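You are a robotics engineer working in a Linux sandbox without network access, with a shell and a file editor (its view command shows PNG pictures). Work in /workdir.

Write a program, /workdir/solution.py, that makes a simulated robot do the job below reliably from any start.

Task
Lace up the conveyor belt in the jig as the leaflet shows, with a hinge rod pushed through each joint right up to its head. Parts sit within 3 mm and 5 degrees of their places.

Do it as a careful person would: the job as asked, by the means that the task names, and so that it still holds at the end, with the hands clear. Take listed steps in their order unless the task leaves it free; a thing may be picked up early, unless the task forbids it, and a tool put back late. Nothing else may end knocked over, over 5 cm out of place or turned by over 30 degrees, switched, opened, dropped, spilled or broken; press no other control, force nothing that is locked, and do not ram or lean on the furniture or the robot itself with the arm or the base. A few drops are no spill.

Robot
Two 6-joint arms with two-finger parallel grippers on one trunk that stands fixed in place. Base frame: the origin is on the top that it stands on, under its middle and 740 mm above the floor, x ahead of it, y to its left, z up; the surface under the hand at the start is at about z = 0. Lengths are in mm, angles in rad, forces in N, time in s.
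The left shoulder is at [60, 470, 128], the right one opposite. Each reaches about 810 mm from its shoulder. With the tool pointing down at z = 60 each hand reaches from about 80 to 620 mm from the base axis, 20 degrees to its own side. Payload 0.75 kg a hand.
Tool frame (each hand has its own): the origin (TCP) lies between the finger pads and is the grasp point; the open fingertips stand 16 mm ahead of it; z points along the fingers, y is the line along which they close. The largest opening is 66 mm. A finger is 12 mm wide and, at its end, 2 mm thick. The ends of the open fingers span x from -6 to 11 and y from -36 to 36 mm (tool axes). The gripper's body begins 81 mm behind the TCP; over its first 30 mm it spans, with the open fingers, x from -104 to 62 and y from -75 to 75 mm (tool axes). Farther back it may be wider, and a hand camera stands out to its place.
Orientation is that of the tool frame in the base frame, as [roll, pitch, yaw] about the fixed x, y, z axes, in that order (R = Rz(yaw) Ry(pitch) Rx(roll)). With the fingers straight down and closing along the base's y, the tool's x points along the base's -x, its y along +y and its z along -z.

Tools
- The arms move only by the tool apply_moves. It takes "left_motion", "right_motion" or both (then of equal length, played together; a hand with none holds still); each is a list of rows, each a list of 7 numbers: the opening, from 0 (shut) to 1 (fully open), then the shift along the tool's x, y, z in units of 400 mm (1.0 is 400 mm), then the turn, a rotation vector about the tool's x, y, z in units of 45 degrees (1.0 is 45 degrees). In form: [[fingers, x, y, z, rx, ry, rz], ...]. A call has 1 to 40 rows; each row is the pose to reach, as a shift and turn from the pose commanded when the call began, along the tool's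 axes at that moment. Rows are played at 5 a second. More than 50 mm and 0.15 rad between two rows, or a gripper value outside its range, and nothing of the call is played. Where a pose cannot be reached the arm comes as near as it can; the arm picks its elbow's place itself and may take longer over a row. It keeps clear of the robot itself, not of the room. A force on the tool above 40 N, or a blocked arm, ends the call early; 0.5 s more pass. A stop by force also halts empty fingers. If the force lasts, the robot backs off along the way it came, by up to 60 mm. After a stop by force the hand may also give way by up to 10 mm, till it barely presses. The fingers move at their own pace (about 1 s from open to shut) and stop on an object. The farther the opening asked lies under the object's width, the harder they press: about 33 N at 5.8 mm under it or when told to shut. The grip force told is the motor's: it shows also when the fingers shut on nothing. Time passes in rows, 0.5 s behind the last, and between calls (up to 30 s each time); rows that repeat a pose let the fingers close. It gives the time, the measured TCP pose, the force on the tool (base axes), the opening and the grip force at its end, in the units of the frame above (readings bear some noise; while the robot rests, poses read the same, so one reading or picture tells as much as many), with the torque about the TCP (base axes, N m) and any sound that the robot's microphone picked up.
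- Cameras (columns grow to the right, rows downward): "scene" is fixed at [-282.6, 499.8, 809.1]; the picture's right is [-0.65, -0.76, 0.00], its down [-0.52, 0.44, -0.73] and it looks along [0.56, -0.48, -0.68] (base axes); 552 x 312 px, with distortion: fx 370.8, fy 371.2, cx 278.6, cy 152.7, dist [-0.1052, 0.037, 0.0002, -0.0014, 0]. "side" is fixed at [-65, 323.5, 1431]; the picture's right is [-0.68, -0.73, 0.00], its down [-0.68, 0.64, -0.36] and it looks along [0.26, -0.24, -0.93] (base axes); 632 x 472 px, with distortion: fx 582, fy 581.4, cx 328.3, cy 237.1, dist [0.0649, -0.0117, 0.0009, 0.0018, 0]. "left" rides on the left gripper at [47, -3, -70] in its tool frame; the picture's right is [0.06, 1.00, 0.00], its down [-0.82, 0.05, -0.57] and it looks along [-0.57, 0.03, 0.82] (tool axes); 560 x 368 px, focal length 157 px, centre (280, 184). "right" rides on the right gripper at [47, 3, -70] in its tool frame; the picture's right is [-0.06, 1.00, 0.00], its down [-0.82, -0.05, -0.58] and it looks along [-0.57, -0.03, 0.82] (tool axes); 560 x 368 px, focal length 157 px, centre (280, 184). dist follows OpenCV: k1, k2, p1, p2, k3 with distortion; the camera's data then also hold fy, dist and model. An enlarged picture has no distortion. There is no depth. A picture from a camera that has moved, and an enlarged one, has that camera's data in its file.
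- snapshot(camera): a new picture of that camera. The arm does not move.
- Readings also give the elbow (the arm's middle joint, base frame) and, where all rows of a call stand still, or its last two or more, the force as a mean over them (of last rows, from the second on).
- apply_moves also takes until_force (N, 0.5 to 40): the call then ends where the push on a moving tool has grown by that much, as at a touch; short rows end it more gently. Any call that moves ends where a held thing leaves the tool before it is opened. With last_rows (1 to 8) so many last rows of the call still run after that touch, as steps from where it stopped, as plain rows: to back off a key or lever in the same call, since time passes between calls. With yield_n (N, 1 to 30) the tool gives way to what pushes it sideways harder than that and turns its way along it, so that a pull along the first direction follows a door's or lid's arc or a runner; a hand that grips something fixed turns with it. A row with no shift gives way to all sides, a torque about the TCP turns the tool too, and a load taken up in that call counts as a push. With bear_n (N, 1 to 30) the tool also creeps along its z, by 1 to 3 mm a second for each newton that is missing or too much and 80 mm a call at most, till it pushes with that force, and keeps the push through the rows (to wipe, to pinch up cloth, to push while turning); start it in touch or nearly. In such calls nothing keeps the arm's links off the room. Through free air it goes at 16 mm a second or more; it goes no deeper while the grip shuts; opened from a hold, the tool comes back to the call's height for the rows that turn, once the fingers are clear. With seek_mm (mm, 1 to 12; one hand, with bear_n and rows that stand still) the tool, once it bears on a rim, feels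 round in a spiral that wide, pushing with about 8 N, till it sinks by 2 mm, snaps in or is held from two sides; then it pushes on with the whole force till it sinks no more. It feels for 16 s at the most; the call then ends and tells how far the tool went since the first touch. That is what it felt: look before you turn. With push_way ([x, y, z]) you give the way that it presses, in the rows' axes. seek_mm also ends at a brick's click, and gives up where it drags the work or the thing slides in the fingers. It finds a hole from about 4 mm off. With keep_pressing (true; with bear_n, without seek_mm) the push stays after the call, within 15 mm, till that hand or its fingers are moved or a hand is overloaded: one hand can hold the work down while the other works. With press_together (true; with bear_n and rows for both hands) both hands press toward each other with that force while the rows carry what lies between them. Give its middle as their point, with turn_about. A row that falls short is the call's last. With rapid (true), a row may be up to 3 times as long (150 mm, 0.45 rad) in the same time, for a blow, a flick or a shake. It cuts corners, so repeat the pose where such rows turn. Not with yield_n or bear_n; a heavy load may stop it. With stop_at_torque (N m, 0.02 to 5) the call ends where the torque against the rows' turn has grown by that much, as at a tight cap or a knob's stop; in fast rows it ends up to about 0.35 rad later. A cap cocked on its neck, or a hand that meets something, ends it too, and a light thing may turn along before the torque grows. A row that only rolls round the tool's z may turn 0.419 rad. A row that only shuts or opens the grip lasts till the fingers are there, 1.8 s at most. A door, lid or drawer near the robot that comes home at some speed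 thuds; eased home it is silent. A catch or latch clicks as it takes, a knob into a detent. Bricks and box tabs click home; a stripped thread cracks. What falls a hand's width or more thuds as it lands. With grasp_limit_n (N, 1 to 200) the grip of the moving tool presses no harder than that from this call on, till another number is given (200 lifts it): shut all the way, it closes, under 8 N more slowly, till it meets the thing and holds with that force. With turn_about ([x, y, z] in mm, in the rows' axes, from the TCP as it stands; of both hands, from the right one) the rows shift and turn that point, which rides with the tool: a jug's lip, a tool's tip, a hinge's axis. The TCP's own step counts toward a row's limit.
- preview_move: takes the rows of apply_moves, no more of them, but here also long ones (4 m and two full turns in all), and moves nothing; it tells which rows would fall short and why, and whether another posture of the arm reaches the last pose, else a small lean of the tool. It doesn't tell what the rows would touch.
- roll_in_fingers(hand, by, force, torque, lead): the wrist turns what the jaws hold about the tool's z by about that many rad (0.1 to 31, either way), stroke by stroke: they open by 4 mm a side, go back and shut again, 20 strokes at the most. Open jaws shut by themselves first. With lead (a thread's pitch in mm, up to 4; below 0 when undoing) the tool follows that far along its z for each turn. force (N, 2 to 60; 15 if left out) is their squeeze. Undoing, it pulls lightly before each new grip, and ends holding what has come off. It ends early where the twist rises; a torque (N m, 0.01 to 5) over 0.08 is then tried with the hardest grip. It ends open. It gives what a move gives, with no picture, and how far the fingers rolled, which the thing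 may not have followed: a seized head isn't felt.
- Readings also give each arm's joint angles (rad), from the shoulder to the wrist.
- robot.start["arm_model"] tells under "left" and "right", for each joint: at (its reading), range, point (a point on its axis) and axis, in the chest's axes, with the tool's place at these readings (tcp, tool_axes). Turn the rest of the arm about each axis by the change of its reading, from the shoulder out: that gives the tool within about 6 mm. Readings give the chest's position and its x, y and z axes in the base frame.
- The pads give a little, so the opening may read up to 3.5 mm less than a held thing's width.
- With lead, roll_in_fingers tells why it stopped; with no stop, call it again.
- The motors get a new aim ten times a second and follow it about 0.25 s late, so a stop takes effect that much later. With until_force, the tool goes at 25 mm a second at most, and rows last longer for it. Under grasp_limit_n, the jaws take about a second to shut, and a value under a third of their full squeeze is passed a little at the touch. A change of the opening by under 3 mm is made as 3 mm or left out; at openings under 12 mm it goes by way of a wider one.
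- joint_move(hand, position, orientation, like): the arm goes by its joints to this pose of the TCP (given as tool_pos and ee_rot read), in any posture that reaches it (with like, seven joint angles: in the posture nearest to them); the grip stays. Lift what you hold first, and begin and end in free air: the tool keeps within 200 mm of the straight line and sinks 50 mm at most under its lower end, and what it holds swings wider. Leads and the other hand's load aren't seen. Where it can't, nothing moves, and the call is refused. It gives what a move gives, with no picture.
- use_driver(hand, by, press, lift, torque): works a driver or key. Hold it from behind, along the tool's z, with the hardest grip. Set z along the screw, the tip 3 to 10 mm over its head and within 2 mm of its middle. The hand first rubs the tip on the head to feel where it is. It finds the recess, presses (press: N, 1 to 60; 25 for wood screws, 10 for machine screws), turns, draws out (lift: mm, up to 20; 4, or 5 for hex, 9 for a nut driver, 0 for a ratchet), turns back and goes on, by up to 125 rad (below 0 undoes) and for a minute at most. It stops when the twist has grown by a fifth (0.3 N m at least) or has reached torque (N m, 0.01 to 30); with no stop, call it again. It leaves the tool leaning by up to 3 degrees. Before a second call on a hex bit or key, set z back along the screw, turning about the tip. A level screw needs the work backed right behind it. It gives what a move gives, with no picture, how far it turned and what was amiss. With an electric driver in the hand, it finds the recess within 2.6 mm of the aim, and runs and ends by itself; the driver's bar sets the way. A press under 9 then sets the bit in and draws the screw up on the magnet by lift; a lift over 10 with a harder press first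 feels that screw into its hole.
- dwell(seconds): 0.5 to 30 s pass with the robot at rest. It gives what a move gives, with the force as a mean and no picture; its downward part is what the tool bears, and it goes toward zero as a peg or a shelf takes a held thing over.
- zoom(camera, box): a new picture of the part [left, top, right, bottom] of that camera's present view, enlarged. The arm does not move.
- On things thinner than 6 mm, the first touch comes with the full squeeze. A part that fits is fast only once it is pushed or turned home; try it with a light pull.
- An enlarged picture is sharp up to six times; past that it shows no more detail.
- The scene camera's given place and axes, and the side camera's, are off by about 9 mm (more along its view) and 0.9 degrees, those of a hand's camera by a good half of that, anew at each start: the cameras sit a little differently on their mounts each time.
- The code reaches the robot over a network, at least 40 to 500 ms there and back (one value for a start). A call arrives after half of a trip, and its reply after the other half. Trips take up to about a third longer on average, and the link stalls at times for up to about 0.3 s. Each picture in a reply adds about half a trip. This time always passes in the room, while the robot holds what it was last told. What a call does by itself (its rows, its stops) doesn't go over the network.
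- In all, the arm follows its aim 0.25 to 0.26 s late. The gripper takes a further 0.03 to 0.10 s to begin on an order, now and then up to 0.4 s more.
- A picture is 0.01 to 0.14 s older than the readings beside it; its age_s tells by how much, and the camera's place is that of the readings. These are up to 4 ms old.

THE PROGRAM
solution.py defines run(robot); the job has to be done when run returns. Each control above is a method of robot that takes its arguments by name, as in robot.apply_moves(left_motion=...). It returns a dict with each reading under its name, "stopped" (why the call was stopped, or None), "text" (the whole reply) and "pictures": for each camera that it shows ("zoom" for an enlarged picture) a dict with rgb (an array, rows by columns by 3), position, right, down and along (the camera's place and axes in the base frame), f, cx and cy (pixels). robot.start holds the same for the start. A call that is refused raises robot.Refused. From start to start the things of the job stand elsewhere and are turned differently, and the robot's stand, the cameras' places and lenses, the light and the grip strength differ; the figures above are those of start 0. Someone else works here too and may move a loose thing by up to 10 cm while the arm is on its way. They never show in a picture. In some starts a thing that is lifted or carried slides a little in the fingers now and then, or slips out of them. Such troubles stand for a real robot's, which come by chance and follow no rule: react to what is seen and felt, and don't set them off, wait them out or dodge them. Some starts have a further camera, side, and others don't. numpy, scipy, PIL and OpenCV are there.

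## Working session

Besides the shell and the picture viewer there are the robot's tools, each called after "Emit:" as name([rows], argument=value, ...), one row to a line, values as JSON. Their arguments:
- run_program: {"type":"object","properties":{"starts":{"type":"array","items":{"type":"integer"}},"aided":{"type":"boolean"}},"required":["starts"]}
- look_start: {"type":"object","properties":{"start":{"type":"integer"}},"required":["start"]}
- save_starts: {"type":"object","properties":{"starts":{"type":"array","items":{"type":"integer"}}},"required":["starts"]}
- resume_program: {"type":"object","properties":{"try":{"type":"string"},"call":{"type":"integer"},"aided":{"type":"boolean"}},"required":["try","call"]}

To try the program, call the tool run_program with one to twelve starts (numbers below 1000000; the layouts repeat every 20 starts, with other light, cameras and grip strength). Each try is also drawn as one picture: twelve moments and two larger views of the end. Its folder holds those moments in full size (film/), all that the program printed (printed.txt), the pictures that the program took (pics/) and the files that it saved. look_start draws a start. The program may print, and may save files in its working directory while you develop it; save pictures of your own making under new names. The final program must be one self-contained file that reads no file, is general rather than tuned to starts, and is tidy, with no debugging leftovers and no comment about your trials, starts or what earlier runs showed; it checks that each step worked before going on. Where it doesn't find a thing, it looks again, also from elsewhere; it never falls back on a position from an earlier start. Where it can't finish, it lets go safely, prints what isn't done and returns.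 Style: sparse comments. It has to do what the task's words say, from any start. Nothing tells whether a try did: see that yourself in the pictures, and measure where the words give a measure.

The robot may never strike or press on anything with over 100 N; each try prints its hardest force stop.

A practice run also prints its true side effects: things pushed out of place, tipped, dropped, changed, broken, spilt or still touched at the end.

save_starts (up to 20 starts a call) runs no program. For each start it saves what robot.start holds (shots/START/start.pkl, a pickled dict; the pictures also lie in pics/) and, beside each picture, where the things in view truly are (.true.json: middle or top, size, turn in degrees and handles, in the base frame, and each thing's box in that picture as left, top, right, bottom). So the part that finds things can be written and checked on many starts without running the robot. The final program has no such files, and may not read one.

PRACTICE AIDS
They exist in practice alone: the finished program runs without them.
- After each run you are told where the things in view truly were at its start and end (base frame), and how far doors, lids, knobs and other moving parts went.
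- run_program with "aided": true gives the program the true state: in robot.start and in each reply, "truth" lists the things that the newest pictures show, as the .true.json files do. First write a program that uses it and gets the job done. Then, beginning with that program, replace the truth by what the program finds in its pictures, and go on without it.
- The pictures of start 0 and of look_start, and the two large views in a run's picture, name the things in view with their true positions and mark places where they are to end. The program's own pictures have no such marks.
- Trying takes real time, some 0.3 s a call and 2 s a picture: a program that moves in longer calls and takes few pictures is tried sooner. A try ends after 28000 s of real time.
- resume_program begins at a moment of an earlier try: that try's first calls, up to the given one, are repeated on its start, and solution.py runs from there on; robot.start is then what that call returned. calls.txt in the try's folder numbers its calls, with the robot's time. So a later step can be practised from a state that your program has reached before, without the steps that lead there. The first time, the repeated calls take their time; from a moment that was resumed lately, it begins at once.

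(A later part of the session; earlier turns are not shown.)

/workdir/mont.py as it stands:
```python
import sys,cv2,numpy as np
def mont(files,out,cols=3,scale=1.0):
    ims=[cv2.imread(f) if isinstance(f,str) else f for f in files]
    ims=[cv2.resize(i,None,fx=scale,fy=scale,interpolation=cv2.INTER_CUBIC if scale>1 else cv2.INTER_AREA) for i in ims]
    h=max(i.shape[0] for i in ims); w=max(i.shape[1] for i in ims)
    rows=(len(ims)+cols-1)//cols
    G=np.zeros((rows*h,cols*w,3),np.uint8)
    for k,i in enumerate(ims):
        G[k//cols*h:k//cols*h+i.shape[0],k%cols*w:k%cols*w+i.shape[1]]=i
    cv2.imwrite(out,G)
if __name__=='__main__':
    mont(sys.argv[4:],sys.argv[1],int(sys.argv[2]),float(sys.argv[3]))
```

```bash
cd /workdir; cat src/b_view.py; sed -n 290,304p src/e_job.py
```

```text
# ---------------------------------------------------------------- pictures

BLUE = 0.42


class View:
    """One hand picture. Poses named M are those of a thing in the camera's frame."""

    def __init__(self, picture, scale=1.0):
        rgb = picture["rgb"].astype(np.float32)
        self.size = rgb.shape[:2]
        self.f = np.array([picture["f"], picture.get("fy") or picture["f"]])
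        self.centre = np.array([picture["cx"], picture["cy"]]) - 0.5
        self.scale = scale
        self.light = rgb.mean(2)
        red, blue = rgb[..., 0] + 10, rgb[..., 2] + 10
        hue = np.log(blue / red)
        grey = hue[(abs(hue - 0.05) < 0.3) & (self.light > 70)]
        cast = np.float32(np.median(grey) if grey.size > 500 else 0.08)
        self.blue, self.tint = hue - cast, blue - red * np.exp(cast)
        self.white = self.light * np.exp(-1.5 * np.clip(self.blue, -0.15, 0.5))
        self.hidden = self.blank()

    def blank(self):
        return np.zeros(self.size, np.uint8)

    def pixels(self, points):
        return points[..., :2] / np.maximum(points[..., 2:], 2) * self.f + self.centre

    def paint(self, M, parts, mask=None):
        mask = self.blank() if mask is None else mask
        for part in parts:
            points = apply(M, part)
            if points[:, 2].max() > 5:
                corners = np.round(self.pixels(points) * 16).astype(np.int32)
                cv2.fillConvexPoly(mask, cv2.convexHull(corners), 1, shift=4)
        return mask

    def inside(self, uv, border=4):
        return np.all((uv > border) & (uv < np.array(self.size[::-1]) - 1 - border), axis=-1)

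    def ground(self, M, middle, half, cell, z):
        """Pixels of a square grid on a level plane; M is the base frame in the camera's."""
        y, x = np.mgrid[-half:half + 1, -half:half + 1] * cell
        points = apply(M, np.dstack([x + middle[0], y + middle[1], np.full(x.shape, z)]))
        return np.where(points[..., 2:] > 5, self.pixels(points), -10)

    def rod_along(self, M):
        """The head and the tip of a rod that lies along the x axis of M, or None. Both ends have to show."""
        x, y = np.mgrid[-130:131, -9:9.1:0.5]
        for _ in range(3):
            where = self.pixels(apply(M, np.dstack([x, y, 0 * x])))
            patch = np.log(ndimage.uniform_filter1d(sample(self.white, where), 3, axis=0) + 10)
            patch -= np.maximum(patch[:, :4].mean(1), patch[:, -4:].mean(1))[:, None]
            mass = np.maximum(patch - 0.03, 0)[70:-70] + 1e-6
            slope, offset = np.polyfit(x[70:-70, 0], (mass * y[0]).sum(1) / mass.sum(1), 1, w=mass.sum(1) ** 0.5)
            M = M @ flat(0, offset, 0, slope)
        total = np.cumsum(np.clip(patch[:, 15:22].mean(1) / 0.1, 0, 1) - 0.5)
        _, first, last = max((total[i + n] - total[i], i + 1, i + n + 1)
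                             for n in range(135, 181) for i in range(260 - n))
        shown = sample(1 - self.hidden.astype(np.float32), where, cv2.BORDER_CONSTANT)[:, 18] > 0.5
        if first < 8 or last > 252 or not (shown[first - 5:first + 12].all() and shown[last - 12:last + 5].all()):
            return None
        bulk = np.maximum(patch, 0).sum(1)
        heads = [bulk[i - 3:i + 4].max() / max(patch[j - 3:j + 4, 15:22].mean(), 0.05)
                 for i, j in ((first + 3, first + 11), (last - 3, last - 11))]
        if max(heads) < 1.2 * min(heads):
            return None
        ends = apply(M, [[first - 130.5, 0, 0], [last - 130.5, 0, 0]])
        return ends if heads[0] > heads[1] else ends[::-1]

    def outline(self, M, parts, blocked):
        """Points on the visible silhouette: in the thing's frame, with their outward normals in the picture."""
        points, normals, weights, gap = [np.zeros((0, 3))], [np.zeros((0, 2))], [np.zeros(0)], 3 * self.scale
        for part in parts:
            seen = apply(M, part)
            if seen[:, 2].min() < 5:
                continue
            uv = self.pixels(seen)
            a = cv2.convexHull(uv.astype(np.float32), returnPoints=False)[:, 0]
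            b = np.roll(a, -1)
            length = norm(uv[b] - uv[a], axis=1) + 1e-9
            count = np.minimum(length / gap + 1, 120).astype(int)
            k = np.repeat(np.arange(len(a)), count)
            t = ((np.arange(len(k)) - (np.cumsum(count) - count)[k] + 0.5) / count[k])[:, None]
            points.append(part[a[k]] * (1 - t) + part[b[k]] * t)
            normals.append((uv[b] - uv[a])[k, ::-1] * [1, -1] / length[k, None])
            weights.append(np.minimum(length / count / gap, 1)[k])
        points, normals, weights = (np.concatenate(v) for v in (points, normals, weights))
        uv, along = self.pixels(apply(M, points)), normals[:, ::-1] * [1, -1]
        keep = self.inside(uv) & (weights > 0.1)
        own = self.paint(M, parts) | blocked
        for mask, offset in ((blocked, -2 * normals), (own, 2 * normals), (own, 2.5 * normals + 1.5 * along),
                             (own, 2.5 * normals - 1.5 * along)):
            u, v = np.round(np.where(keep[:, None], uv + offset, 0)).astype(int).T
            keep &= mask[v, u] == 0
        return points[keep], normals[keep], weights[keep]

    def mouth(self, M):
        """Where a dark hole lies in the blue face through the origin of M, as y and z; or None."""
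        y, z = np.mgrid[-72:73, -72:73] / 4
        where = self.pixels(apply(M, np.dstack([0 * y, y, z])))
        shown = sample(1 - self.hidden.astype(np.float32), where, cv2.BORDER_CONSTANT)
        radius, shade = np.hypot(y, z)[42:-42, 42:-42], np.log(sample(self.light, where) + 10)

        def mean(image, low, high):
            kernel = ((radius >= low) & (radius < high)).astype(np.float32)
            total, count = (cv2.matchTemplate(v, kernel, cv2.TM_CCORR) for v in (image * shown, shown))
            return np.where(count > 0.5 * kernel.sum(), total / (count + 1e-6), np.nan)

        in_blue = mean(sample(self.blue, where), 3.8, 7) > BLUE
        depth = np.nan_to_num(mean(shade, 3.8, 6.5) - mean(shade, 0, 3.5)) * in_blue
        i, j = np.unravel_index(depth.argmax(), depth.shape)
        say('mouth', f'{depth.max():.2f}', y[i + 30, 0], z[0, j + 30])  #D
        return (y[i + 30, 0], z[0, j + 30]) if depth.max() > 0.5 else None

    def threaded(self, M):
        """Whether a rod enters the bore at M: the mouth is filled, and nothing white lies on the belt beyond it."""
        x, y = np.mgrid[4:20, -12:13]
        where = self.pixels(apply(M, np.dstack([x, y, 0 * x + THICK / 2])))
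        white = sample(((self.blue < 0.1) & (self.light > 35) & (self.hidden == 0)).astype(np.float32), where)
        mouth = self.mouth(M)
        say('stripe', f'{white.mean():.3f}')  #D
        return white.mean() < 0.08 and (mouth is None or norm(mouth) > 4)

    def head(self, M):
        """How far a rod's ivory head stands off the blue face at the bore M, and how far aside; or None."""
        x, y = np.mgrid[-24:8:0.25, -14:14.1:0.25]
        blue = sample(self.blue, self.pixels(apply(M, np.dstack([x, y, 0 * x]))))
        ivory, _, (j, i), _ = cv2.minMaxLoc(cv2.blur(blue, (32, 14))[48:, 32:-32])
        ground, profile = min(np.median(blue[:40]), 0.03), np.median(blue[:, j + 24:j + 41], axis=1)
        back = np.argmax(np.cumsum(profile[:i + 48] - 0.6 * ivory - 0.4 * ground))
        front = i + 48 + np.argmax(profile[i + 48:] > 0.1)
        eye = inv(M)[:3, 3]
        gap = (front - back) / 4 - HEAD + 9.3 * eye[0] / eye[2]
        say('head', f'{gap:.1f} y {y[0, j + 32]} {ivory - ground:.3f}')  #D
        MARKS.append(self.pixels(apply(M, box((x[back, 0], x[front, 0]), y[0, j + 32] + np.array([-5, 5]), (0,))[[0, 1, 3, 2]])))  #D
        return (gap, y[0, j + 32]) if ivory < ground - 0.03 and gap > -1 else None

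    def edges(self, uv, normals, reach, colour):
        """How far along each normal the thing's edge lies; NaN where none is found."""
        t = np.arange(-reach - 3, reach + 3.01, 0.5)
        where = uv[:, None] + normals[:, None] * t[:, None]
        if colour == "blue":
            signal, blue = sample(self.tint, where), sample(self.blue, where)
            valid = (blue[:, :-12] > BLUE) & (blue[:, 12:] < BLUE) | (blue[:, 3:-9] > BLUE) & (blue[:, 9:-3] < BLUE)
        elif colour == "white":
            signal = sample(self.white, where)
            valid = (signal[:, 3:-9] > 70) & (signal[:, 3:-9] > 1.06 * signal[:, 9:-3])
        else:
            signal = -sample(self.light, where)
            valid = (signal[:, :-12] > -90) & (signal[:, 12:] < 1.5 * signal[:, :-12])
        slope = -ndimage.gaussian_filter1d(signal, 1.4, axis=1, order=1)
        left, mid, right = slope[:, 5:-7], slope[:, 6:-6], slope[:, 7:-5]
        valid &= (mid >= left) & (mid >= right) & (mid > 1)
        best = np.argmax(valid * np.sqrt(abs(mid)) / (1 + (t[6:-6] / reach) ** 2), axis=1)
        left, mid, right, valid = (v[np.arange(len(uv)), best] for v in (left, mid, right, valid))
        fine = 0.25 * (right - left) / np.maximum(2 * mid - left - right, 1e-6)
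        return np.where(valid, t[6 + best] + fine, np.nan)


def sample(image, where, border=cv2.BORDER_REPLICATE):
    where = where.astype(np.float32)
    return cv2.remap(image, where[..., 0], where[..., 1], cv2.INTER_LINEAR, borderMode=border)


class Fit:
    """Moves a pose M so that its outline meets the picture's edges, held back by a prior M0 with covariance S."""

    def __init__(self, view, outline, colour, M0, S, start=None, reaches=(6, 4, 3, 2)):
        self.M, self.share, self.count = M0 if start is None else start, 0.0, 0.0
        prior = np.zeros((7, 7))
        prior[:6, :6], prior[6, 6] = inv(S), (0.8 if colour == "white" else 0.25) ** -2
        swell = 0.0
        for reach in reaches:
            points, normals, weights = outline(self.M)
            if weights.sum() < 8:
                self.share = 0.0
                return
            uv = view.pixels(apply(self.M, points))
            offsets = view.edges(uv, normals, np.ceil(reach * np.sqrt(view.scale)), colour)
            found = np.isfinite(offsets)
            targets = uv + normals * np.nan_to_num(offsets)[:, None]
            for tolerance in (reach / 3, reach / 4, reach / 5):
                seen = apply(self.M, points)
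                error = ((targets - view.pixels(seen)) * normals).sum(1) - swell
                pull = normals * view.f / seen[:, 2:]
                pull = np.c_[pull, -(pull * seen[:, :2]).sum(1) / seen[:, 2]] @ self.M[:3, :3]
                J = np.c_[pull, np.cross(points, pull), np.ones(len(pull))]
                w = found * weights / (1 + (error / tolerance) ** 2 / view.scale) / (0.25 * view.scale)
                A, g = J.T @ (J * w[:, None]), J.T @ (w * error)
                d = solve(A + prior, g + prior @ np.r_[twist(inv(self.M) @ M0), -swell])
                self.M, swell = self.M @ step(d[:6]), swell + d[6]
                g, error = g - A @ d, error - J @ d
        good = found & (abs(error) < 0.8 * np.sqrt(view.scale))
        shadow = (sample(view.light, uv[None] - 2 * normals)[0] < 35) & ~good & (colour == "blue")
        self.count = weights[good].sum()
        self.share = self.count / (weights.sum() - 0.7 * weights[shadow].sum())
        coupling = A[:6, 6] / (A[6, 6] + prior[6, 6])
        self.A = A[:6, :6] - np.outer(coupling, A[6, :6])
        self.g = g[:6] - coupling * (g[6] - prior[6, 6] * swell)
        change = twist(inv(M0) @ self.M)
        self.surprise = np.sqrt(change @ solve(S, change))
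        self.points, self.good, self.swell = points, good, swell  #D


def finger_edges(view, M, width):
    """The fingers' silhouette edges in the tool's frame, like View.outline."""
    points, normals = [], []
    for s in (1, -1):
        for a, b, count, sign in (([8.2, 3, 14], [11.9, 10.5, -4], 14, -1), ([5.4, -.14, 16], [0, -.14, 16], 6, 1),
                                  ([-2.8, .1, 13.6], [-22.9, 5.75, -42], 24, 1)):
            line = (np.linspace(a, b, count) + [0, width / 2, 0]) * [1, s, 1]
            along = np.gradient(view.pixels(apply(M, line)), axis=0) * s * sign
            points.append(line)
            normals.append(along[:, ::-1] * [-1, 1] / norm(along, axis=1)[:, None])
    points, normals = np.vstack(points), np.vstack(normals)
    keep = view.inside(view.pixels(apply(M, points)))
    return points[keep], normals[keep], np.ones(keep.sum())


def camera_mount(view, side, width):
    """The camera's pose in the tool's frame, from where it sees the open fingers."""
    nominal = np.eye(4)
    nominal[:3, :3] = Rotation.from_euler("xyz", [-35.12, 0, 90 - 3.44 * SIDES[side]], degrees=True).as_matrix()
    nominal[:3, 3] = 47.15, -2.8 * SIDES[side], -70.05
    M0 = inv(nominal)
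    points, normals, _ = finger_edges(view, M0, width)
    grid = np.mgrid[-13:13.1:1.3, -13:13.1:1.3, -20:20.1:2.5].reshape(3, -1).T
    uv = view.pixels(apply(M0, points) + grid[:, None])
    shade, across = np.log(view.light + 20), normals * 2 * view.scale
    contrast = np.minimum(sample(shade, uv + across) - sample(shade, uv - across), 0.5).sum(1)
    start = shift(*grid[contrast.argmax()]) @ M0
    fit = Fit(view, lambda M: finger_edges(view, M, width), "dark", start, spread(5, 0.008), reaches=(5, 4, 3, 2))
    return inv(fit.M), fit.share
        return HALF_LENGTH * abs(yaw) - x if x > -13 and abs(y) < 4.5 and abs(yaw) < 0.13 else np.inf

    def behind_belt(self, arm, T, x, z=0.0):
        """Tool pose whose shut fingers touch the back of a last module at T, once it has moved on by x."""
        grip = min((knuckle_grip(y, lean) for y, lean in product(KNUCKLE_COSTS, (15, 8, 0))),
                   key=lambda grip: self.strain_in_jig(arm, len(self.belt), grip) + 0.1 * abs(grip[1, 3]))
        return T @ shift(x - 11, 0, 2 + z) @ grip

    def sight_last(self, arm):
        last = self.belt[len(self.belt)]
        for x, z in ((8, 70), (-7, 95), (-22, 120)):
            arm.opening = 32
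            self.travel(arm, self.behind_belt(arm, self.slot(last.slot), x, z))
            if self.look(arm) is last.seen:
                return True
```

```bash
cd /workdir; cat src/a_geom.py src/d_arm.py src/z_debug.py
```

```text
"""Laces a modular conveyor belt in its jig, guided by the two hand cameras.

Lengths are in mm. A module's frame has x across it, y along its hinges and z up from its underside.
The jig's frame is that of the clamped belt end. A rod's frame has x from its head's back to its tip.
"""
from functools import lru_cache, partial
from itertools import product
from types import SimpleNamespace

import cv2
import numpy as np
from numpy.linalg import inv, norm, solve
from scipy import ndimage
from scipy.spatial.transform import Rotation

LEAFLET = [("module", 1), ("rod", 1), ("module", 2), ("rod", 2), ("module", 3), ("module", 4), ("module", 5),
           ("rod", 3), ("rod", 4), ("rod", 5)]
FLIGHT_SLOTS = (1, 4)

PITCH, HALF_LENGTH, THICK, KNUCKLE = 38.0, 75.5, 16.0, 18.0
PLATE_Z, RACK_Z = 28.0, 25.0
ROD_LENGTH, HEAD, ROD_GRIP_AT = 155.0, 5.0, 15.5
FINGER_X, FINGER_Z, OPEN = 2.9, 16.0, 66.0
SIDES = {"left": 1, "right": -1}


# ---------------------------------------------------------------- geometry

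def pose(p=(0, 0, 0), r=(0, 0, 0)):
    T = np.eye(4)
    T[:3, :3] = cv2.Rodrigues(np.array(r, float))[0]
    T[:3, 3] = p
    return T


def step(x):
    return pose(x[:3], x[3:])


def twist(T):
    return np.r_[T[:3, 3], Rotation.from_matrix(T[:3, :3]).as_rotvec()]


def shift(x=0.0, y=0.0, z=0.0):
    T = np.eye(4)
    T[:3, 3] = x, y, z
    return T


def turn(axis, angle):
    i, j = (axis + 1) % 3, (axis + 2) % 3
    T = np.eye(4)
    T[i, i] = T[j, j] = np.cos(angle)
    T[j, i] = np.sin(angle)
    T[i, j] = -T[j, i]
    return T


def flat(x, y, z, yaw):
    return shift(x, y, z) @ turn(2, yaw)


def yaw_of(T):
    return np.arctan2(T[1, 0], T[0, 0])


def heading_of(T):
    return np.arctan2(-T[0, 1], T[1, 1])


def wrap(angle):
    return (angle + np.pi) % (2 * np.pi) - np.pi


def apply(T, points):
    return np.asarray(points, float) @ T[:3, :3].T + T[:3, 3]


def spread(*groups):
    """Covariance from standard deviations: three of position, three of rotation."""
    return np.diag(np.concatenate([np.broadcast_to(g, 3) for g in groups]) ** 2.0)


def fingers_at(x, y, z, heading, lean=0.0):
    """Tool pose with the fingertips' middle at x, y, z. The camera trails the heading; lean tips the wrist back."""
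    return flat(x, y, z, heading) @ turn(1, np.pi - lean) @ shift(-FINGER_X, 0, -FINGER_Z)


def forward(q, side):
    return (shift(60, 470 * SIDES[side], 128) @ turn(2, q[0]) @ turn(1, q[1]) @ shift(59.55, 0, 300)
            @ turn(1, q[2] - np.pi / 2) @ shift(300) @ turn(0, q[3]) @ turn(1, q[4]) @ turn(0, q[5])
            @ shift(199.7) @ turn(1, np.pi / 2))


def wrist_of(T, side):
    return T[:3, 3] - 199.7 * T[:3, 2] - [60, 470 * SIDES[side], 128]


def joints(T, side):
    w, upper, bend = wrist_of(T, side), np.hypot(59.55, 300), np.arctan2(59.55, 300)
    elbow = np.arccos(np.clip((w @ w - upper ** 2 - 300 ** 2) / (600 * upper), -1, 1))
    swing = np.arctan2(w[1], w[0])
    shoulder = np.arctan2(norm(w[:2]), w[2]) - np.arctan2(300 * np.sin(elbow), upper + 300 * np.cos(elbow)) - bend
    W = (turn(2, swing) @ turn(1, shoulder + elbow + bend - np.pi / 2)).T @ T @ turn(1, -np.pi / 2)
    return np.array([swing, shoulder, elbow + bend, np.arctan2(W[1, 0], -W[2, 0]),
                     np.arccos(np.clip(W[0, 0], -1, 1)), np.arctan2(W[0, 1], W[0, 2])])


# ---------------------------------------------------------------- shapes, as lists of convex parts

def box(xs, ys, zs):
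    return np.array([[x, y, z] for x in xs for y in ys for z in zs], float)


def lattice(*spans, gap=13.0):
    return box(*(np.linspace(a, b, int((b - a) / gap + 1.99)) for a, b in spans))


def module_parts():
    arc = np.linspace(-np.pi / 2, np.pi / 2, 9)
    profile = np.vstack([np.c_[PITCH / 2 + 8 * np.cos(arc), 8 + 8 * np.sin(arc)], [[9, THICK], [9, 0]]])
    knuckle = np.array([[x, y, z] for y in (-KNUCKLE / 2, KNUCKLE / 2) for x, z in profile])
    knuckles = [(knuckle + [0, 66.5 - PITCH * k, 0]) * [s, s, 1] for s in (-1, 1) for k in range(4)]
    return [box((-10.5, 10.5), (-HALF_LENGTH, HALF_LENGTH), (0, THICK))] + knuckles


def barrel(*rings):
    around = np.linspace(0, 2 * np.pi, 16, endpoint=False)
    return np.array([[x, r * np.cos(a), r * np.sin(a)] for x, r in rings for a in around])


def finger_parts(width):
    blade = [[7.8, -.2, 16], [7.8, 2.1, 16], [-1.9, -.2, 16], [-1.9, 2.1, 16], [12.2, 11, -5], [14, 20, -22],
             [-24, 6, -45], [-24, 30, -45]]
    base = [[15, 14, -26], [15, 150, -26], [-24, 6, -45], [-30, 8, -85], [-30, 150, -85]]
    rail = box((11, 12), (-75, 75), (-85, -72))
    return [(np.array(part) + [0, width / 2, 0]) * [1, s, 1] for part in (blade, base) for s in (1, -1)] + [rail]


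@lru_cache
def hand_points(opening):
    z = np.arange(16, -75, -10.0)

    def along(values):
        return np.interp(-z, (-16, 5, 22, 45, 74), values)

    fingers = [np.c_[along(x), s * (opening / 2 + along(y)), z] for s in (1, -1)
               for x in ((-2, -10, -16, -24, -28), (8, 12, 14, 18, 28)) for y in ((0, 0, 3, 6, 6), (2, 11, 20, 30, 42))]
    return np.vstack(fingers + [PALM])


def post_gap(points, middle, stack):
    """Least distance from points to a stack of upright cylinders, each given by its radius and top."""
    radius, top = np.transpose(stack)
    out, above = norm(points[:, :2] - middle, axis=1)[:, None] - radius, points[:, 2:] - top
    return np.min(np.hypot(np.maximum(out, 0), np.maximum(above, 0)) + np.minimum(np.maximum(out, above), 0))


def box_gap(points, low, high):
    """Least distance from points to a box; below zero inside it."""
    gap = np.maximum(low - points, points - high)
    return np.min(norm(np.maximum(gap, 0), axis=1) + np.minimum(gap.max(1), 0))


def body_gap(points):
    """Least distance from points to the robot's mast and to the arms' feet."""
    return min(post_gap(points, (0, 0), ((58, 33), (30, 102), (12, 999))),
               *(post_gap(points, (60, 470 * s), ((107, 85), (72, 102), (30, 999))) for s in (1, -1)))


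PALM = np.vstack([lattice((-25, 25), (-75, 75), (-81, -81)), lattice((-104, -40), (-23, 23), (-111, -81), gap=16),
                  lattice((38, 62), (-23, 23), (-81, -62), gap=20), box((-35, 35), (-35, 35), (-200, -130))])
FIN = np.vstack([box((-2.5, 2.5), (-57.5, 57.5), (15, 50)), box((-1, 1), (-57.5, 57.5), (52,))])
CLAMP = box((0, 52), (-72, 72), (15.5, 21))
FENCE = [box((x, x + 58), (76.5, 88.5), (-6, 15)) for x in range(-237, 50, 58)]
PLATE = [box((x, x + 58), (-82, 80), (-6, 1.5)) for x in range(-237, 50, 58)]
SHAPES = {"flat": module_parts(), "flight": module_parts() + [FIN], "end": module_parts()[:5],
          "rod": [barrel((0, 4.3), (0.7, 5), (HEAD, 5)), barrel((HEAD, 3), (ROD_LENGTH - 7, 3), (ROD_LENGTH, 1))]}
SLAB = lattice((-27, 27), (-HALF_LENGTH, HALF_LENGTH), (0, THICK), gap=16)
HULLS = {"flat": [SLAB], "flight": [SLAB, lattice((-2.5, 2.5), (-57.5, 57.5), (52, 52))], "end": [SLAB],
         "rod": [lattice((0, ROD_LENGTH), (-4, 4), (-4, 4))]}
HALF_TURN = turn(2, np.pi)
END_FOR_END = shift(ROD_LENGTH) @ HALF_TURN
BORE = flat(-PITCH / 2, -HALF_LENGTH, THICK / 2, np.pi / 2)  # the mouth of a module's free hinge, with x along it


# ---------------------------------------------------------------- the arms

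FRICTION_LAG = np.array([4, 9, 6, 2.5, 2, 5]) * 1e-3
REACH = 600.0


class Setback(Exception):
    """A step did not work out; it may be tried again."""


def reported_pose(reply, side):
    T = shift(*reply[side + "_tool_pos"])
    T[:3, :3] = Rotation.from_euler("xyz", reply[side + "_ee_rot"]).as_matrix()
    return T


def reported_camera(picture):
    T = shift(*picture["position"])
    T[:3, :3] = Rotation.from_matrix(np.transpose([picture[k] for k in ("right", "down", "along")])).as_matrix()
    return T


class Arm:
    def __init__(self, robot, world, side):
        self.robot, self.world, self.side = robot, world, side
        self.offset, self.wander = world.block(JOINT_OFFSET ** 2), world.block(JOINT_DRIFT ** 2)
        self.note(robot.start)
        picture = robot.start["pictures"][side]
        self.nominal = inv(reported_pose(robot.start, side)) @ reported_camera(picture)
        self.focal, self.size = picture["f"], picture["rgb"].shape[:2]
        self.mount, self.q_seen = self.nominal, self.q
        self.command, self.synced = forward(self.q, side), False
        self.sag, self.opening = np.array([0, 0.012, 0, 0, 0, 0]), OPEN
        self.held = self.hold = self.origin = None
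        self.gripped, self.failures = 0.0, 0

    def note(self, reply):
        self.q, self.width = joints(reported_pose(reply, self.side), self.side), reply[self.side + "_grip_width"]

    def misreading(self):
        return self.world.x[self.offset] + self.world.x[self.wander]

    def tool(self, q=None):
        """The tool's true pose, as far as the pictures have shown it."""
        return forward((self.q if q is None else q) + self.misreading(), self.side)

    def dropped(self):
        return bool(self.held) and self.width < 0.5 * self.gripped

    def body(self):
        hand = hand_points(round(self.gripped if self.held else self.opening))
        return np.vstack([hand, apply(self.hold, np.vstack(HULLS[self.held.kind]))]) if self.held else hand

    def slack(self, T):
        """How far a pose is from the arm's limits and from the robot's own body, roughly in mm."""
        q, wrist = joints(T, self.side) - self.misreading() - self.sag, wrist_of(T, self.side)
        forearm = np.outer(np.linspace(0.5, 1, 12), wrist[:2]) + [60, 470 * SIDES[self.side]]
        return min(REACH - norm(wrist), norm(wrist[:2]) - 110, norm(forearm, axis=1).min() - 55,
                   200 * min(1.19 - q[1], 3.0 - q[2], 2.14 - q[4], q[4] - 0.3, 2.97 - abs(q[5])),
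                   body_gap(apply(forward(q, self.side), hand_points(36))) - 2)

    def between(self, A, B, pace):
        """Poses from A to B, turning the way round that the last joint allows."""
        swing = [joints(T, self.side)[0] for T in (A, B)]
        spin = wrap(heading_of(B) - swing[1]) - wrap(heading_of(A) - swing[0]) + swing[1] - swing[0]
        tilt = twist(inv(turn(2, spin) @ A) @ B)[3:]
        count = int(max(norm(B[:3, 3] - A[:3, 3]) / pace, np.hypot(spin, norm(tilt)) / min(0.1, pace / 250 + 0.01))) + 1
        poses = []
        for t in np.arange(1, count + 1) / count:
            T = turn(2, t * spin) @ A @ pose(r=t * tilt)
            T[:3, 3] = (1 - t) * A[:3, 3] + t * B[:3, 3]
            wrist = wrist_of(T, self.side)
            T[:2, 3] -= wrist[:2] * max(0, 1 - np.sqrt(max(REACH ** 2 - wrist[2] ** 2, 1)) / norm(wrist[:2]))
            poses.append(T)
        return poses

    def path(self, poses, pace):
        path = [self.tool()]
        for T in poses:
            path += self.between(path[-1], T, pace)
        return path

    def play(self, commands):
        for k in range(0, len(commands), 24):
            rows = [[self.opening / OPEN, *twist(inv(self.command) @ T) / np.repeat([400, np.pi / 4], 3)]
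                    for T in commands[k:k + 24]]
            reply = self.robot.apply_moves(**{self.side + "_motion": np.array(rows).tolist()})
            self.command = commands[k:k + 24][-1]
            self.note(reply)
            if "left the tool" in reply["text"]:
                self.width = 0.0
            if reply["stopped"] or "short" in reply["text"]:
                self.command, self.synced = forward(self.q, self.side), False
            if self.dropped():
                raise Setback("the part slipped out of the hand")
            if reply["stopped"] or "short" in reply["text"]:
                raise Setback(f"the {self.side} arm was stopped")

    def move(self, *poses, pace=30, learn=0.7):
        """Moves through true poses. The commands lead by the joints' friction lag and allow for their sag."""
        Q = np.array([joints(T, self.side) for T in self.path(poses, pace)]) - self.misreading()
        lead, commands = np.zeros(6), []
        for before, q in zip(Q, Q[1:]):
            lead = np.clip(lead + (q - before) / 0.0015, -1, 1)
            commands.append(forward(q + lead * FRICTION_LAG - self.sag, self.side))
        self.play(commands + commands[-1:])
        LOG.append(('move', self.side, pace, learn, Q, lead, self.sag.copy(), self.q, self.held is not None))  #D
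        self.sag += learn * np.clip(self.q - Q[-1], -0.02, 0.02)

    def synchronise(self):
        """Rows count from the commanded pose, which only an absolute move makes known exactly."""
        if not self.synced:
            target = forward(self.q - self.sag, self.side)
            position, angles = target[:3, 3].tolist(), Rotation.from_matrix(target[:3, :3]).as_euler("xyz").tolist()
            try:
                self.note(self.robot.joint_move(hand=self.side, position=position, orientation=angles))
                self.command, self.synced = target, True
            except self.robot.Refused:
                pass

    def fingers(self, opening):
        self.opening = opening
        self.play([self.command] * 2)

    def picture(self, around=None, scale=1.0):
        """A picture; enlarged about a point in the tool's frame if one is given."""
        if around is None:
            picture = self.robot.snapshot(camera=self.side)["pictures"][self.side]
        else:
            p, size = apply(inv(self.mount), around), np.array(self.size[::-1])
            corner = np.clip(p[:2] / p[2] * self.focal + size / 2 - size / scale / 2, 0, size - size / scale)
            frame = np.r_[corner, corner + size / scale].tolist()
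            picture = self.robot.zoom(camera=self.side, box=frame)["pictures"]["zoom"]
        view = View(picture, picture["f"] / self.focal)
        view.arm, view.q = self, joints(reported_camera(picture) @ inv(self.nominal), self.side)
        view.hidden = cv2.dilate(view.paint(inv(self.mount), finger_parts(self.width)), np.ones((3, 3)))
        self.world.drift(self.wander, norm(view.q - self.q_seen))
        self.q_seen = view.q
        SHOTS.append((view, picture))  #D
        return view

    def calibrate(self):
        mount, share = camera_mount(self.picture([0, 0, 0], 2.3), self.side, self.width)
        if share > 0.7:
            self.mount = mount
        return share > 0.7

    def grasp(self, thing, T, low, high):
        """Shuts the fingers on a thing that lies at T; the width tells whether they have it."""
        self.fingers(0)
        say('width', self.width)  #D
        if not low < self.width < high:
            self.fingers(high + 10)
            raise Setback("the fingers did not close on the part")
        self.held, self.hold, self.origin = thing, inv(self.tool()) @ T, self.world.pose(thing)
        self.gripped, self.failures = self.width, 0
        if thing.kind == "rod":
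            self.hold[1, 3] -= apply(self.hold, [ROD_GRIP_AT, 0, 0])[1]
        self.world.things.remove(thing)

    def release(self, opening):
        self.held = None
        self.fingers(opening)

    def check_hold(self, view):
        """Measures where the held thing sits in the hand; it may have slid or swung in the fingers."""
        thing, M0 = self.held, inv(self.mount) @ self.hold
        if thing.kind == "rod":
            S, reaches, hidden, needed = spread((3, 1, 1.5), (0.001, 0.04, 0.012)), (10, 8, 5, 3, 2), view.hidden, 0.3
        else:
            S, reaches, hidden, needed = spread(3, 0.05), (12, 8, 5, 3, 2), view.hidden.copy(), 0.5
            for other in self.world.things:
                if other.kind != "rod":
                    view.paint(self.world.relative(view, other), other.parts, hidden)

        def fitted(M):
            return Fit(view, lambda M: view.outline(M, thing.parts, hidden), thing.colour, M, S, reaches=reaches)

        fit = fitted(M0)
        if fit.share < 0.8:
            pivot = shift(FINGER_X, 0, FINGER_Z - 4)
            swings = [*product((0, 1, 2), (-0.3, -0.15, 0.15, 0.3)), (1, -0.45), (1, 0.45)]
            swung = [fitted(inv(self.mount) @ pivot @ turn(*swing) @ inv(pivot) @ self.hold) for swing in swings]
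            fit = max([fit] + [f for f in swung if f.share > fit.share + 0.15], key=lambda f: f.count * f.share)
        say('hold', f'{fit.share:.2f} n {fit.count:.0f}', twist(inv(M0) @ fit.M) * [1, 1, 1, 57, 57, 57], 'w', self.width); FITS.append((view, fit))  #D
        if fit.share < needed:
            raise Setback("the part is not in the hand as it was")
        self.hold = self.mount @ fit.M

    def mask_held(self, view):
        view.hidden |= cv2.dilate(view.paint(inv(self.mount) @ self.hold, self.held.parts), np.ones((3, 3)))


import pickle, traceback, os, warnings
warnings.simplefilter('ignore')
np.set_printoptions(suppress=True, linewidth=200, precision=1)
LOG, SHOTS, FITS, LINES, REPLIES, MARKS = [], [], [], [], [], []
SAVE = True
def say(*a):
    LINES.append(' '.join(str(x) for x in a))
def desc(T): return np.r_[T[:3,3],Rotation.from_matrix(T[:3,:3]).as_euler('xyz',degrees=True)].round(2)
_measure = Map.measure
def measure(self, view, thing, start=None):
    fit = _measure(self, view, thing, start); FITS.append((view, fit))
    view.__dict__.setdefault('notes', []).append(f"{thing.kind}{thing.slot if thing.slot is not None else ''}{'*' if start is not None else ''}:{fit.share:.2f}/{fit.count:.0f}" + (f"/s{fit.surprise:.1f}" if fit.share else ''))
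    return fit
Map.measure = measure
def shown(job, view):
    n = len(SHOTS); im = SHOTS[-1][1]['rgb'][..., ::-1].copy()
    if not hasattr(view, 'told'): say(f'  [{n}] call {len(REPLIES) - 1}', view.arm.side[0], *[x for x in getattr(view, 'notes', []) if '0.00/0' not in x])
    view.told = True
    for m in MARKS: cv2.polylines(im, [np.round(m * 16).astype(np.int32)], True, (0, 255, 255), 1, cv2.LINE_AA, 4)
    MARKS.clear()
    for v, f in FITS:
        if v is view and f.share:
            for u, g in zip(v.pixels(apply(f.M, f.points)), f.good):
                cv2.circle(im, tuple(np.round(u * 16).astype(int).tolist()), 8, (0, 255, 0) if g else (0, 0, 255), -1, cv2.LINE_AA, 4)
    cv2.putText(im, str(n), (5, 360), 0, .7, (0, 255, 255), 2)
    if SAVE: cv2.imwrite(f'v{n:03d}.jpg', im, [cv2.IMWRITE_JPEG_QUALITY, 92])
    FITS[:] = [x for x in FITS if x[0] is view]
    if len(SHOTS) > 1: SHOTS[-2] = None
class Tap:
    def __init__(s, robot): s.r = robot; s.start = robot.start; s.Refused = robot.Refused; REPLIES.append(('start', {}, robot.start))
    def __getattr__(s, name):
        def call(**kw):
            r = getattr(s.r, name)(**kw); REPLIES.append((name, kw, r))
            if name == 'apply_moves' and (r['stopped'] or 'short' in r['text']): say('STOP', len(REPLIES) - 1, r['stopped'], r['text'][:300])
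            return r
        return call
_run = run
def run(robot):
    try: _run(Tap(robot))
    except Exception: say(traceback.format_exc()); print('EXC', traceback.format_exc()[-300:])
    finally:
        open('log.txt', 'w').write('\n'.join(LINES) + '\n'); pickle.dump((REPLIES, LOG), open('rec.pkl', 'wb'))
```

```bash
cd /workdir; R=runs/033_start110; python mont.py pics/m110.jpg 3 1 $R/v065.jpg $R/v068.jpg $R/v072.jpg $R/v073.jpg $R/v074.jpg $R/v075.jpg $R/v076.jpg $R/v077.jpg $R/v078.jpg
```

```text
(no output)
```

View /workdir/pics/m110.jpg

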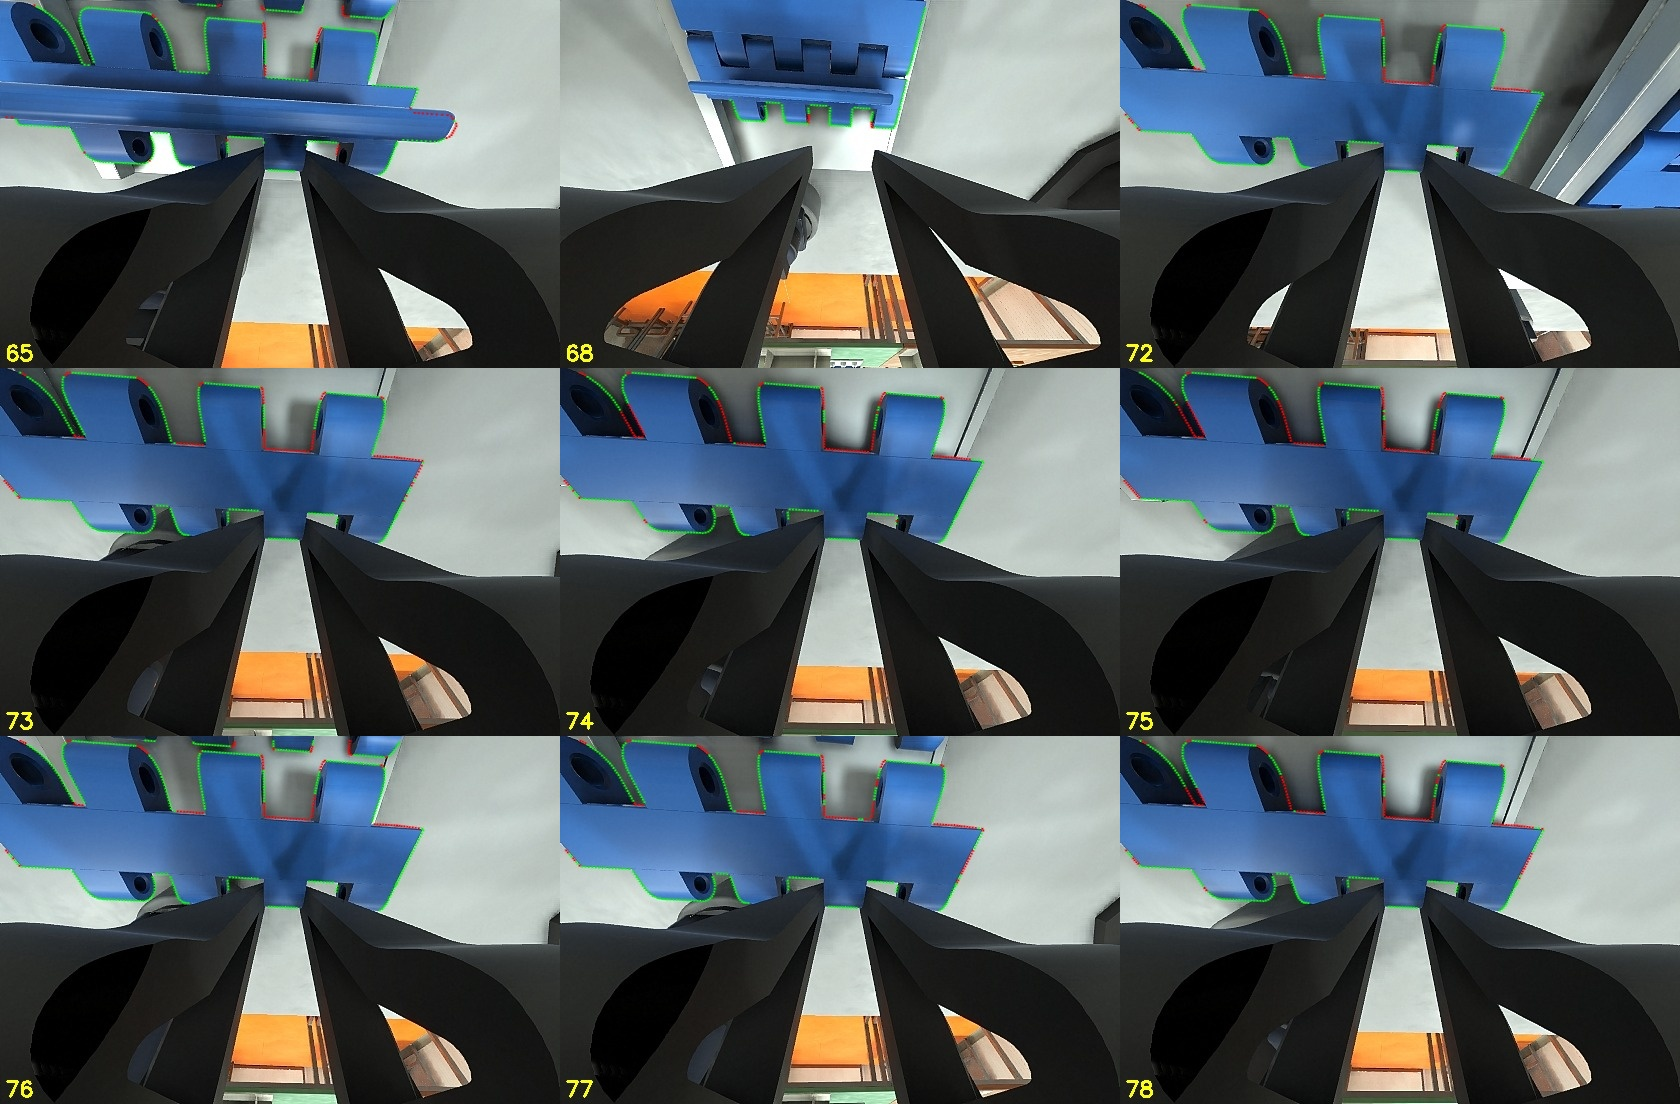

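```bash
cd /workdir; for d in runs/026_* runs/030_* runs/033_start109 runs/033_start119; do echo -n "$d: "; grep -B1 "^hover" $d/log.txt | grep "call" | sed 's/.*call [0-9]* [lr]//' | awk '{printf "[%s] ", $1}'; echo; done
```

```text
runs/026_start75: [end0:0.93/133/s1.2] [flight1:0.88/110/s1.1] [flat2:0.91/116/s0.7] [flat3:0.88/113/s0.8] [flight4:0.90/90/s0.9] 
runs/026_start76: [end0:0.95/151/s1.7] [flight1:0.90/132/s1.4] [flat2:0.90/129/s1.1] [flat3:0.94/133/s1.2] [flight4:0.90/125/s0.8] 
runs/026_start77: [end0:0.91/134/s1.1] [flight1:0.91/108/s0.9] [flat2:0.86/119/s1.0] [flat3:0.86/83/s1.3] [flight4:0.90/98/s1.5] 
runs/026_start78: [end0:0.95/149/s1.3] [flight1:0.91/126/s0.9] [flat2:0.92/130/s0.8] [flat3:0.92/112/s1.0] [flight4:0.92/131/s0.8] 
runs/026_start79: [end0:0.88/123/s1.2] [flight1:0.87/121/s1.1] [flat2:0.90/123/s0.9] [flat3:0.91/96/s1.3] [flight4:0.88/112/s0.8] 
runs/026_start80: [end0:0.75/63/s1.1] [flight1:0.75/86/s1.0] [flat2:0.79/84/s1.0] [flat3:0.82/65/s0.8] [flight4:0.73/64/s0.8] 
runs/026_start81: [end0:0.92/134/s1.1] [flight1:0.86/123/s1.2] [flat2:0.92/128/s0.8] [flat3:0.90/127/s0.6] [flight4:0.81/124/s0.7] 
runs/026_start82: [end0:0.83/134/s0.9] [flight1:0.80/128/s0.5] [flat2:0.79/123/s0.8] [flat3:0.84/110/s0.5] [flight4:0.86/92/s0.9] 
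runs/026_start83: [end0:0.90/138/s1.7] [flight1:0.91/104/s1.5] [flat2:0.86/130/s1.1] [flat3:0.89/93/s1.1] [flight4:0.82/80/s0.6] 
runs/026_start84: [end0:0.82/125/s1.4] [flight1:0.87/99/s1.4] [flat2:0.84/111/s0.8] [flat3:0.85/116/s1.1] [flight4:0.95/117/s1.0] 
runs/030_start85: [end0:0.92/136/s1.7] [flight1:0.88/128/s0.8] [flat2:0.87/126/s0.7] [flat3:0.90/128/s1.3] [flight4:0.86/136/s0.7] 
runs/030_start86: [end0:0.87/132/s1.8] [flight1:0.94/67/s1.4] [flat2:0.90/141/s1.4] [flat3:0.86/125/s1.1] [flight4:0.87/119/s0.6] 
runs/030_start87: [end0:0.85/99/s1.1] [flight1:0.87/113/s0.7] [flat2:0.78/83/s0.8] [flat3:0.97/50/s1.3] [flight4:0.91/91/s1.2] 
runs/030_start88: [end0:0.96/147/s1.2] [flight1:0.94/136/s0.6] [flat2:0.92/131/s1.1] [flat3:0.96/133/s1.0] [flight4:0.83/130/s0.9] 
runs/030_start89: [end0:0.88/116/s1.0] [flight1:0.83/123/s1.1] [flat2:0.89/125/s1.0] [flat3:0.87/69/s1.3] [flight4:0.91/124/s0.6] 
runs/030_start90: [end0:0.84/117/s1.6] [flight1:0.84/116/s1.1] [flat2:0.80/99/s0.9] [flat3:0.81/129/s0.9] [flight4:0.82/138/s0.6] 
runs/030_start91: [end0:0.83/120/s1.8] [flight1:0.89/131/s1.4] [flat2:0.89/133/s1.3] [flat3:0.91/135/s1.6] [flight4:0.89/143/s1.9] 
runs/030_start92: [end0:0.84/103/s0.8] [flight1:0.83/111/s1.0] [flat2:0.83/123/s1.2] [flat3:0.94/98/s0.9] [flight4:0.86/115/s0.5] 
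runs/030_start93: [end0:0.91/119/s0.9] [flight1:0.78/93/s0.4] [flat2:0.80/90/s1.2] [flat3:0.84/87/s0.8] [flight4:0.89/98/s0.8] 
runs/030_start94: [end0:0.90/142/s1.1] [flight1:0.92/135/s1.1] [flat2:0.92/113/s1.2] [flat3:0.94/100/s0.9] [flight4:0.92/127/s0.4] 
runs/033_start109: [end0:0.84/125/s1.0] [flight1:0.88/130/s0.7] [flat2:0.88/131/s1.1] [flat3:0.87/78/s1.4] [flight4:0.87/126/s0.7] 
runs/033_start119: [end0:0.81/123/s1.5] [flight1:0.81/125/s0.8] [flat2:0.82/125/s1.2] [flat3:0.84/119/s1.0] [flight4:0.80/117/s1.3] 
```

```bash
cd /workdir; grep -n -B12 -A14 "SETBACK" runs/033_start119/log.txt | cut -c1-230; head -30 runs/033_start119/log.txt | cut -c1-250
```

```text
158-push 16 [0.7 2.  1.4] [-4.1, -4.8, 0.9]
159-push 8 [0.  0.6 0.8] [-5.0, -6.4, 1.0]
160-push 3 [0.4 1.4 0.3] [-4.4, -4.6, 1.5]
161-push -8 [ 9.1 -0.1 -0.6] [-9.5, -17.1, 5.4]
162-route [30.7]
163-  [45] call 158 r flat2:0.98/57/s0.7 flight1:0.93/10/s0.8 end0:1.00/13/s0.5
164-head 0.3 y 1.0 -0.068
165-gap 0.25609002470000486
166-grip left [262. 174.  -0.  -0.  -0.  -0.] [9.5, 15] cost 0
167-route [34.5]
168-route [63.6]
169-  [46] call 161 l flat:0.05/12/s1.2 flat*:0.45/106/s12.9 flat2:0.89/10/s0.3 flat*:0.88/155/s0.3
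170:SETBACK advance (5,) the part is no longer where it was 
171-grip left [291. 233.   0.   0.   0.  -1.] [9.5, 15] cost 9
172-route [60.7]
173-  [47] call 164 l flat:0.90/181/s0.8 flat:0.93/115/s1.5
174-  [48] call 166 l flat:0.91/255/s0.5
175-  [49] call 169 l flat:0.87/294/s0.6
176-pick err [0.3 0.3 0.6] [290.5 234.9   0.    0.    0.   -1. ]
177-width 17.5
178-hold 0.88 n 307 [ 1.8 -0.3  0.1  0.1 -0.4 -0. ] w 17.5
179-  [50] call 172 l flat:0.93/75/s0.7
180-route [41.]
181-hold 0.82 n 284 [ 0.   0.1 -0.2 -0.  -0.3 -0.1] w 17.5
182-  [51] call 174 l flat2:0.82/125/s1.2
183-hover [-31.3  -1.6  19.4   1.   -0.    0.5]
184-hold 0.84 n 289 [-0.   0.1  0.1 -0.   0.   0. ] w 17.5
--
285-push 47 [0.5 0.8 0.2] [-4.1, -5.2, -0.1]
286-push 3 [ 0.6 -0.2  0. ] [-3.8, -6.5, -0.6]
287-push -5 [ 7.3 -1.8 -0.5] [-5.8, -14.9, 3.4]
288-route [39.9]
289-  [80] call 277 r flat3:1.00/16/s0.4 flat2:1.00/10/s1.0 flight4:1.00/17/s0.5 flight1:1.00/9/s0.5 flat5:1.00/18/s0.6
290-head 0.3 y 0.0 -0.074
291-gap 0.2681575727534309
292-rod [ 233. -294.   25.   -0.   -0.  -53.] 0.0 cost 0
293-route [43.1]
294-  [81] call 280 r rod:0.82/63/s1.0 rod:0.98/69/s1.4
295-way 0.82/63 0.89/69
296-REVERSED [ 234. -294.   25.   -0.   -0.  -53.]
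297:SETBACK advance (9,) the rod lies the other way round 
298-rod [ 438. -331.   25.    0.   -0.  127.] 0.0 cost 8
299-route [4.3]
300-  [82] call 284 r rod:1.00/79/s0.7 rod:0.82/56/s0.2 flight4:1.00/19/s0.8 flat5:0.89/12/s0.5
301-way 1.00/79 0.86/69
302-  [83] call 286 r rod:0.95/76/s0.5 rod:0.63/36/s1.4 rod*:0.52/30/s2.8 flight4:1.00/23/s0.8 flat5:0.89/16/s0.6
303-way 0.96/77 0.75/65
304-  [84] call 289 r rod:1.00/83/s0.4 flight1:1.00/10/s0.8 flight4:1.00/25/s0.8 flat5:1.00/19/s0.4
305-way 1.00/83 0.81/65
306-pick err [-0.1 -0.5  1. ] [ 437.7 -331.8   25.     0.    -0.1  126.7]
307-width 4.8
308-route [0.3]
309-  [85] call 293 r flight4:0.94/15/s0.6 flat3:1.00/15/s0.3 flat5:0.95/63/s0.5 end0:1.00/11/s1.2
310-joint 4 [-0.1 -0.7 -0.2]
311-hold 1.00 n 67 [-0.9 -0.1  0.4 -0.   0.1  0.2] w 4.8
route [68.]
  [3] call 6 r rod*:0.96/47/s0.7 rod*:0.98/47/s0.2 rod*:1.00/47/s0.2
route [52.9]
  [4] call 8 r rod:0.95/68/s1.2 rod:0.93/69/s0.8 rod:0.93/72/s0.6 flat*:0.27/8/s1.7 end*:0.10/3/s1.8 end*:0.83/24/s0.5 flat*:0.28/11/s0.5 flight*:0.10/7/s3.0 flat*:1.00/24/s0.7 flat*:0.79/18/s0.6 flight*:0.21/6/s0.6 flat*:0.98/29/s0.5 rod*:0.97/65/s0
route [52.1]
route [23.5]
  [5] call 11 l flat:0.87/35/s1.3 flat:0.85/34/s1.4 flight*:0.92/54/s1.6 flat*:0.75/13/s0.3 flight*:0.71/15/s0.5
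route [37.3]
  [6] call 13 l flat:0.94/70/s1.6 flight:0.78/87/s2.6 flat:0.93/55/s1.4 end0:0.87/12/s1.5 flight*:0.96/70/s1.6
route [31.2]
  [7] call 15 l end0:0.83/53/s1.0 flat:0.86/119/s3.0 flat:0.84/51/s1.6 rod:0.87/69/s1.7 flight:0.76/37/s1.0 rod:0.93/89/s1.6 rod:0.87/81/s0.9 rod:0.86/75/s0.6 rod:0.90/76/s0.4 flat*:0.80/36/s0.6
map rod[ 239. -291.  -53.]0 rod[ 360. -392.  127.]0 rod[ 388. -370.  127.]0 end[407. -46.  -1.]0 flat[384. 143. 162.]-43 flat[267. 177.  -0.]-45 rod[ 443. -328.  127.]0 rod[ 415. -349.  127.]0 flight[232. 333.  73.]60 flight[564. 216.  96.]9 flat[129
grip left [232. 333.   0.  -0.   0.  73.] [9.5, 15] cost 0
route [33.6]
  [8] call 17 l flight:0.86/165/s1.1 flat:0.95/73/s2.8
  [9] call 19 l flight:0.87/250/s1.3 flat:0.91/69/s0.9
  [10] call 22 l flight:0.76/303/s0.6 flat:0.99/50/s1.0
pick err [-0.5 -0.7 -0.1] [226.8 332.6   0.1  -0.1   0.1  72.9]
width 17.8
hold 0.82 n 329 [ 1.3  1.2  0.5 -0.1 -0.7 -0.4] w 17.8
  [11] call 25 l flat:0.90/44/s0.7
route [22.8]
hold 0.74 n 277 [-0.2  0.1 -0.  -0.   0.1 -0. ] w 17.8
  [12] call 27 l end0:0.81/123/s1.5 flat:1.00/62/s2.8 flat:0.95/42/s0.5 rod:0.95/27/s0.5 rod:0.95/24/s0.2 rod:0.95/19/s0.9
hover [-33.4  -4.5  15.1   0.9   0.9  -0.3]
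hold 0.75 n 286 [-0.  -0.  -0.  -0.1 -0.   0. ] w 17.8
  [13] call 29 l end0:0.67/93/s0.7 end0*:0.69/95/s0.7 flat:1.00/38/s0.6
hold 0.76 n 288 [ 0.   0.  -0.  -0.1 -0.  -0. ] w 17.8
  [14] call 31 l end0:0.72/119/s1.1 end0*:0.73/120/s1.1 flat:1.00/48/s1.1
seen [-28.2  -2.7   2.4   0.   -0.2  -0.4]
```

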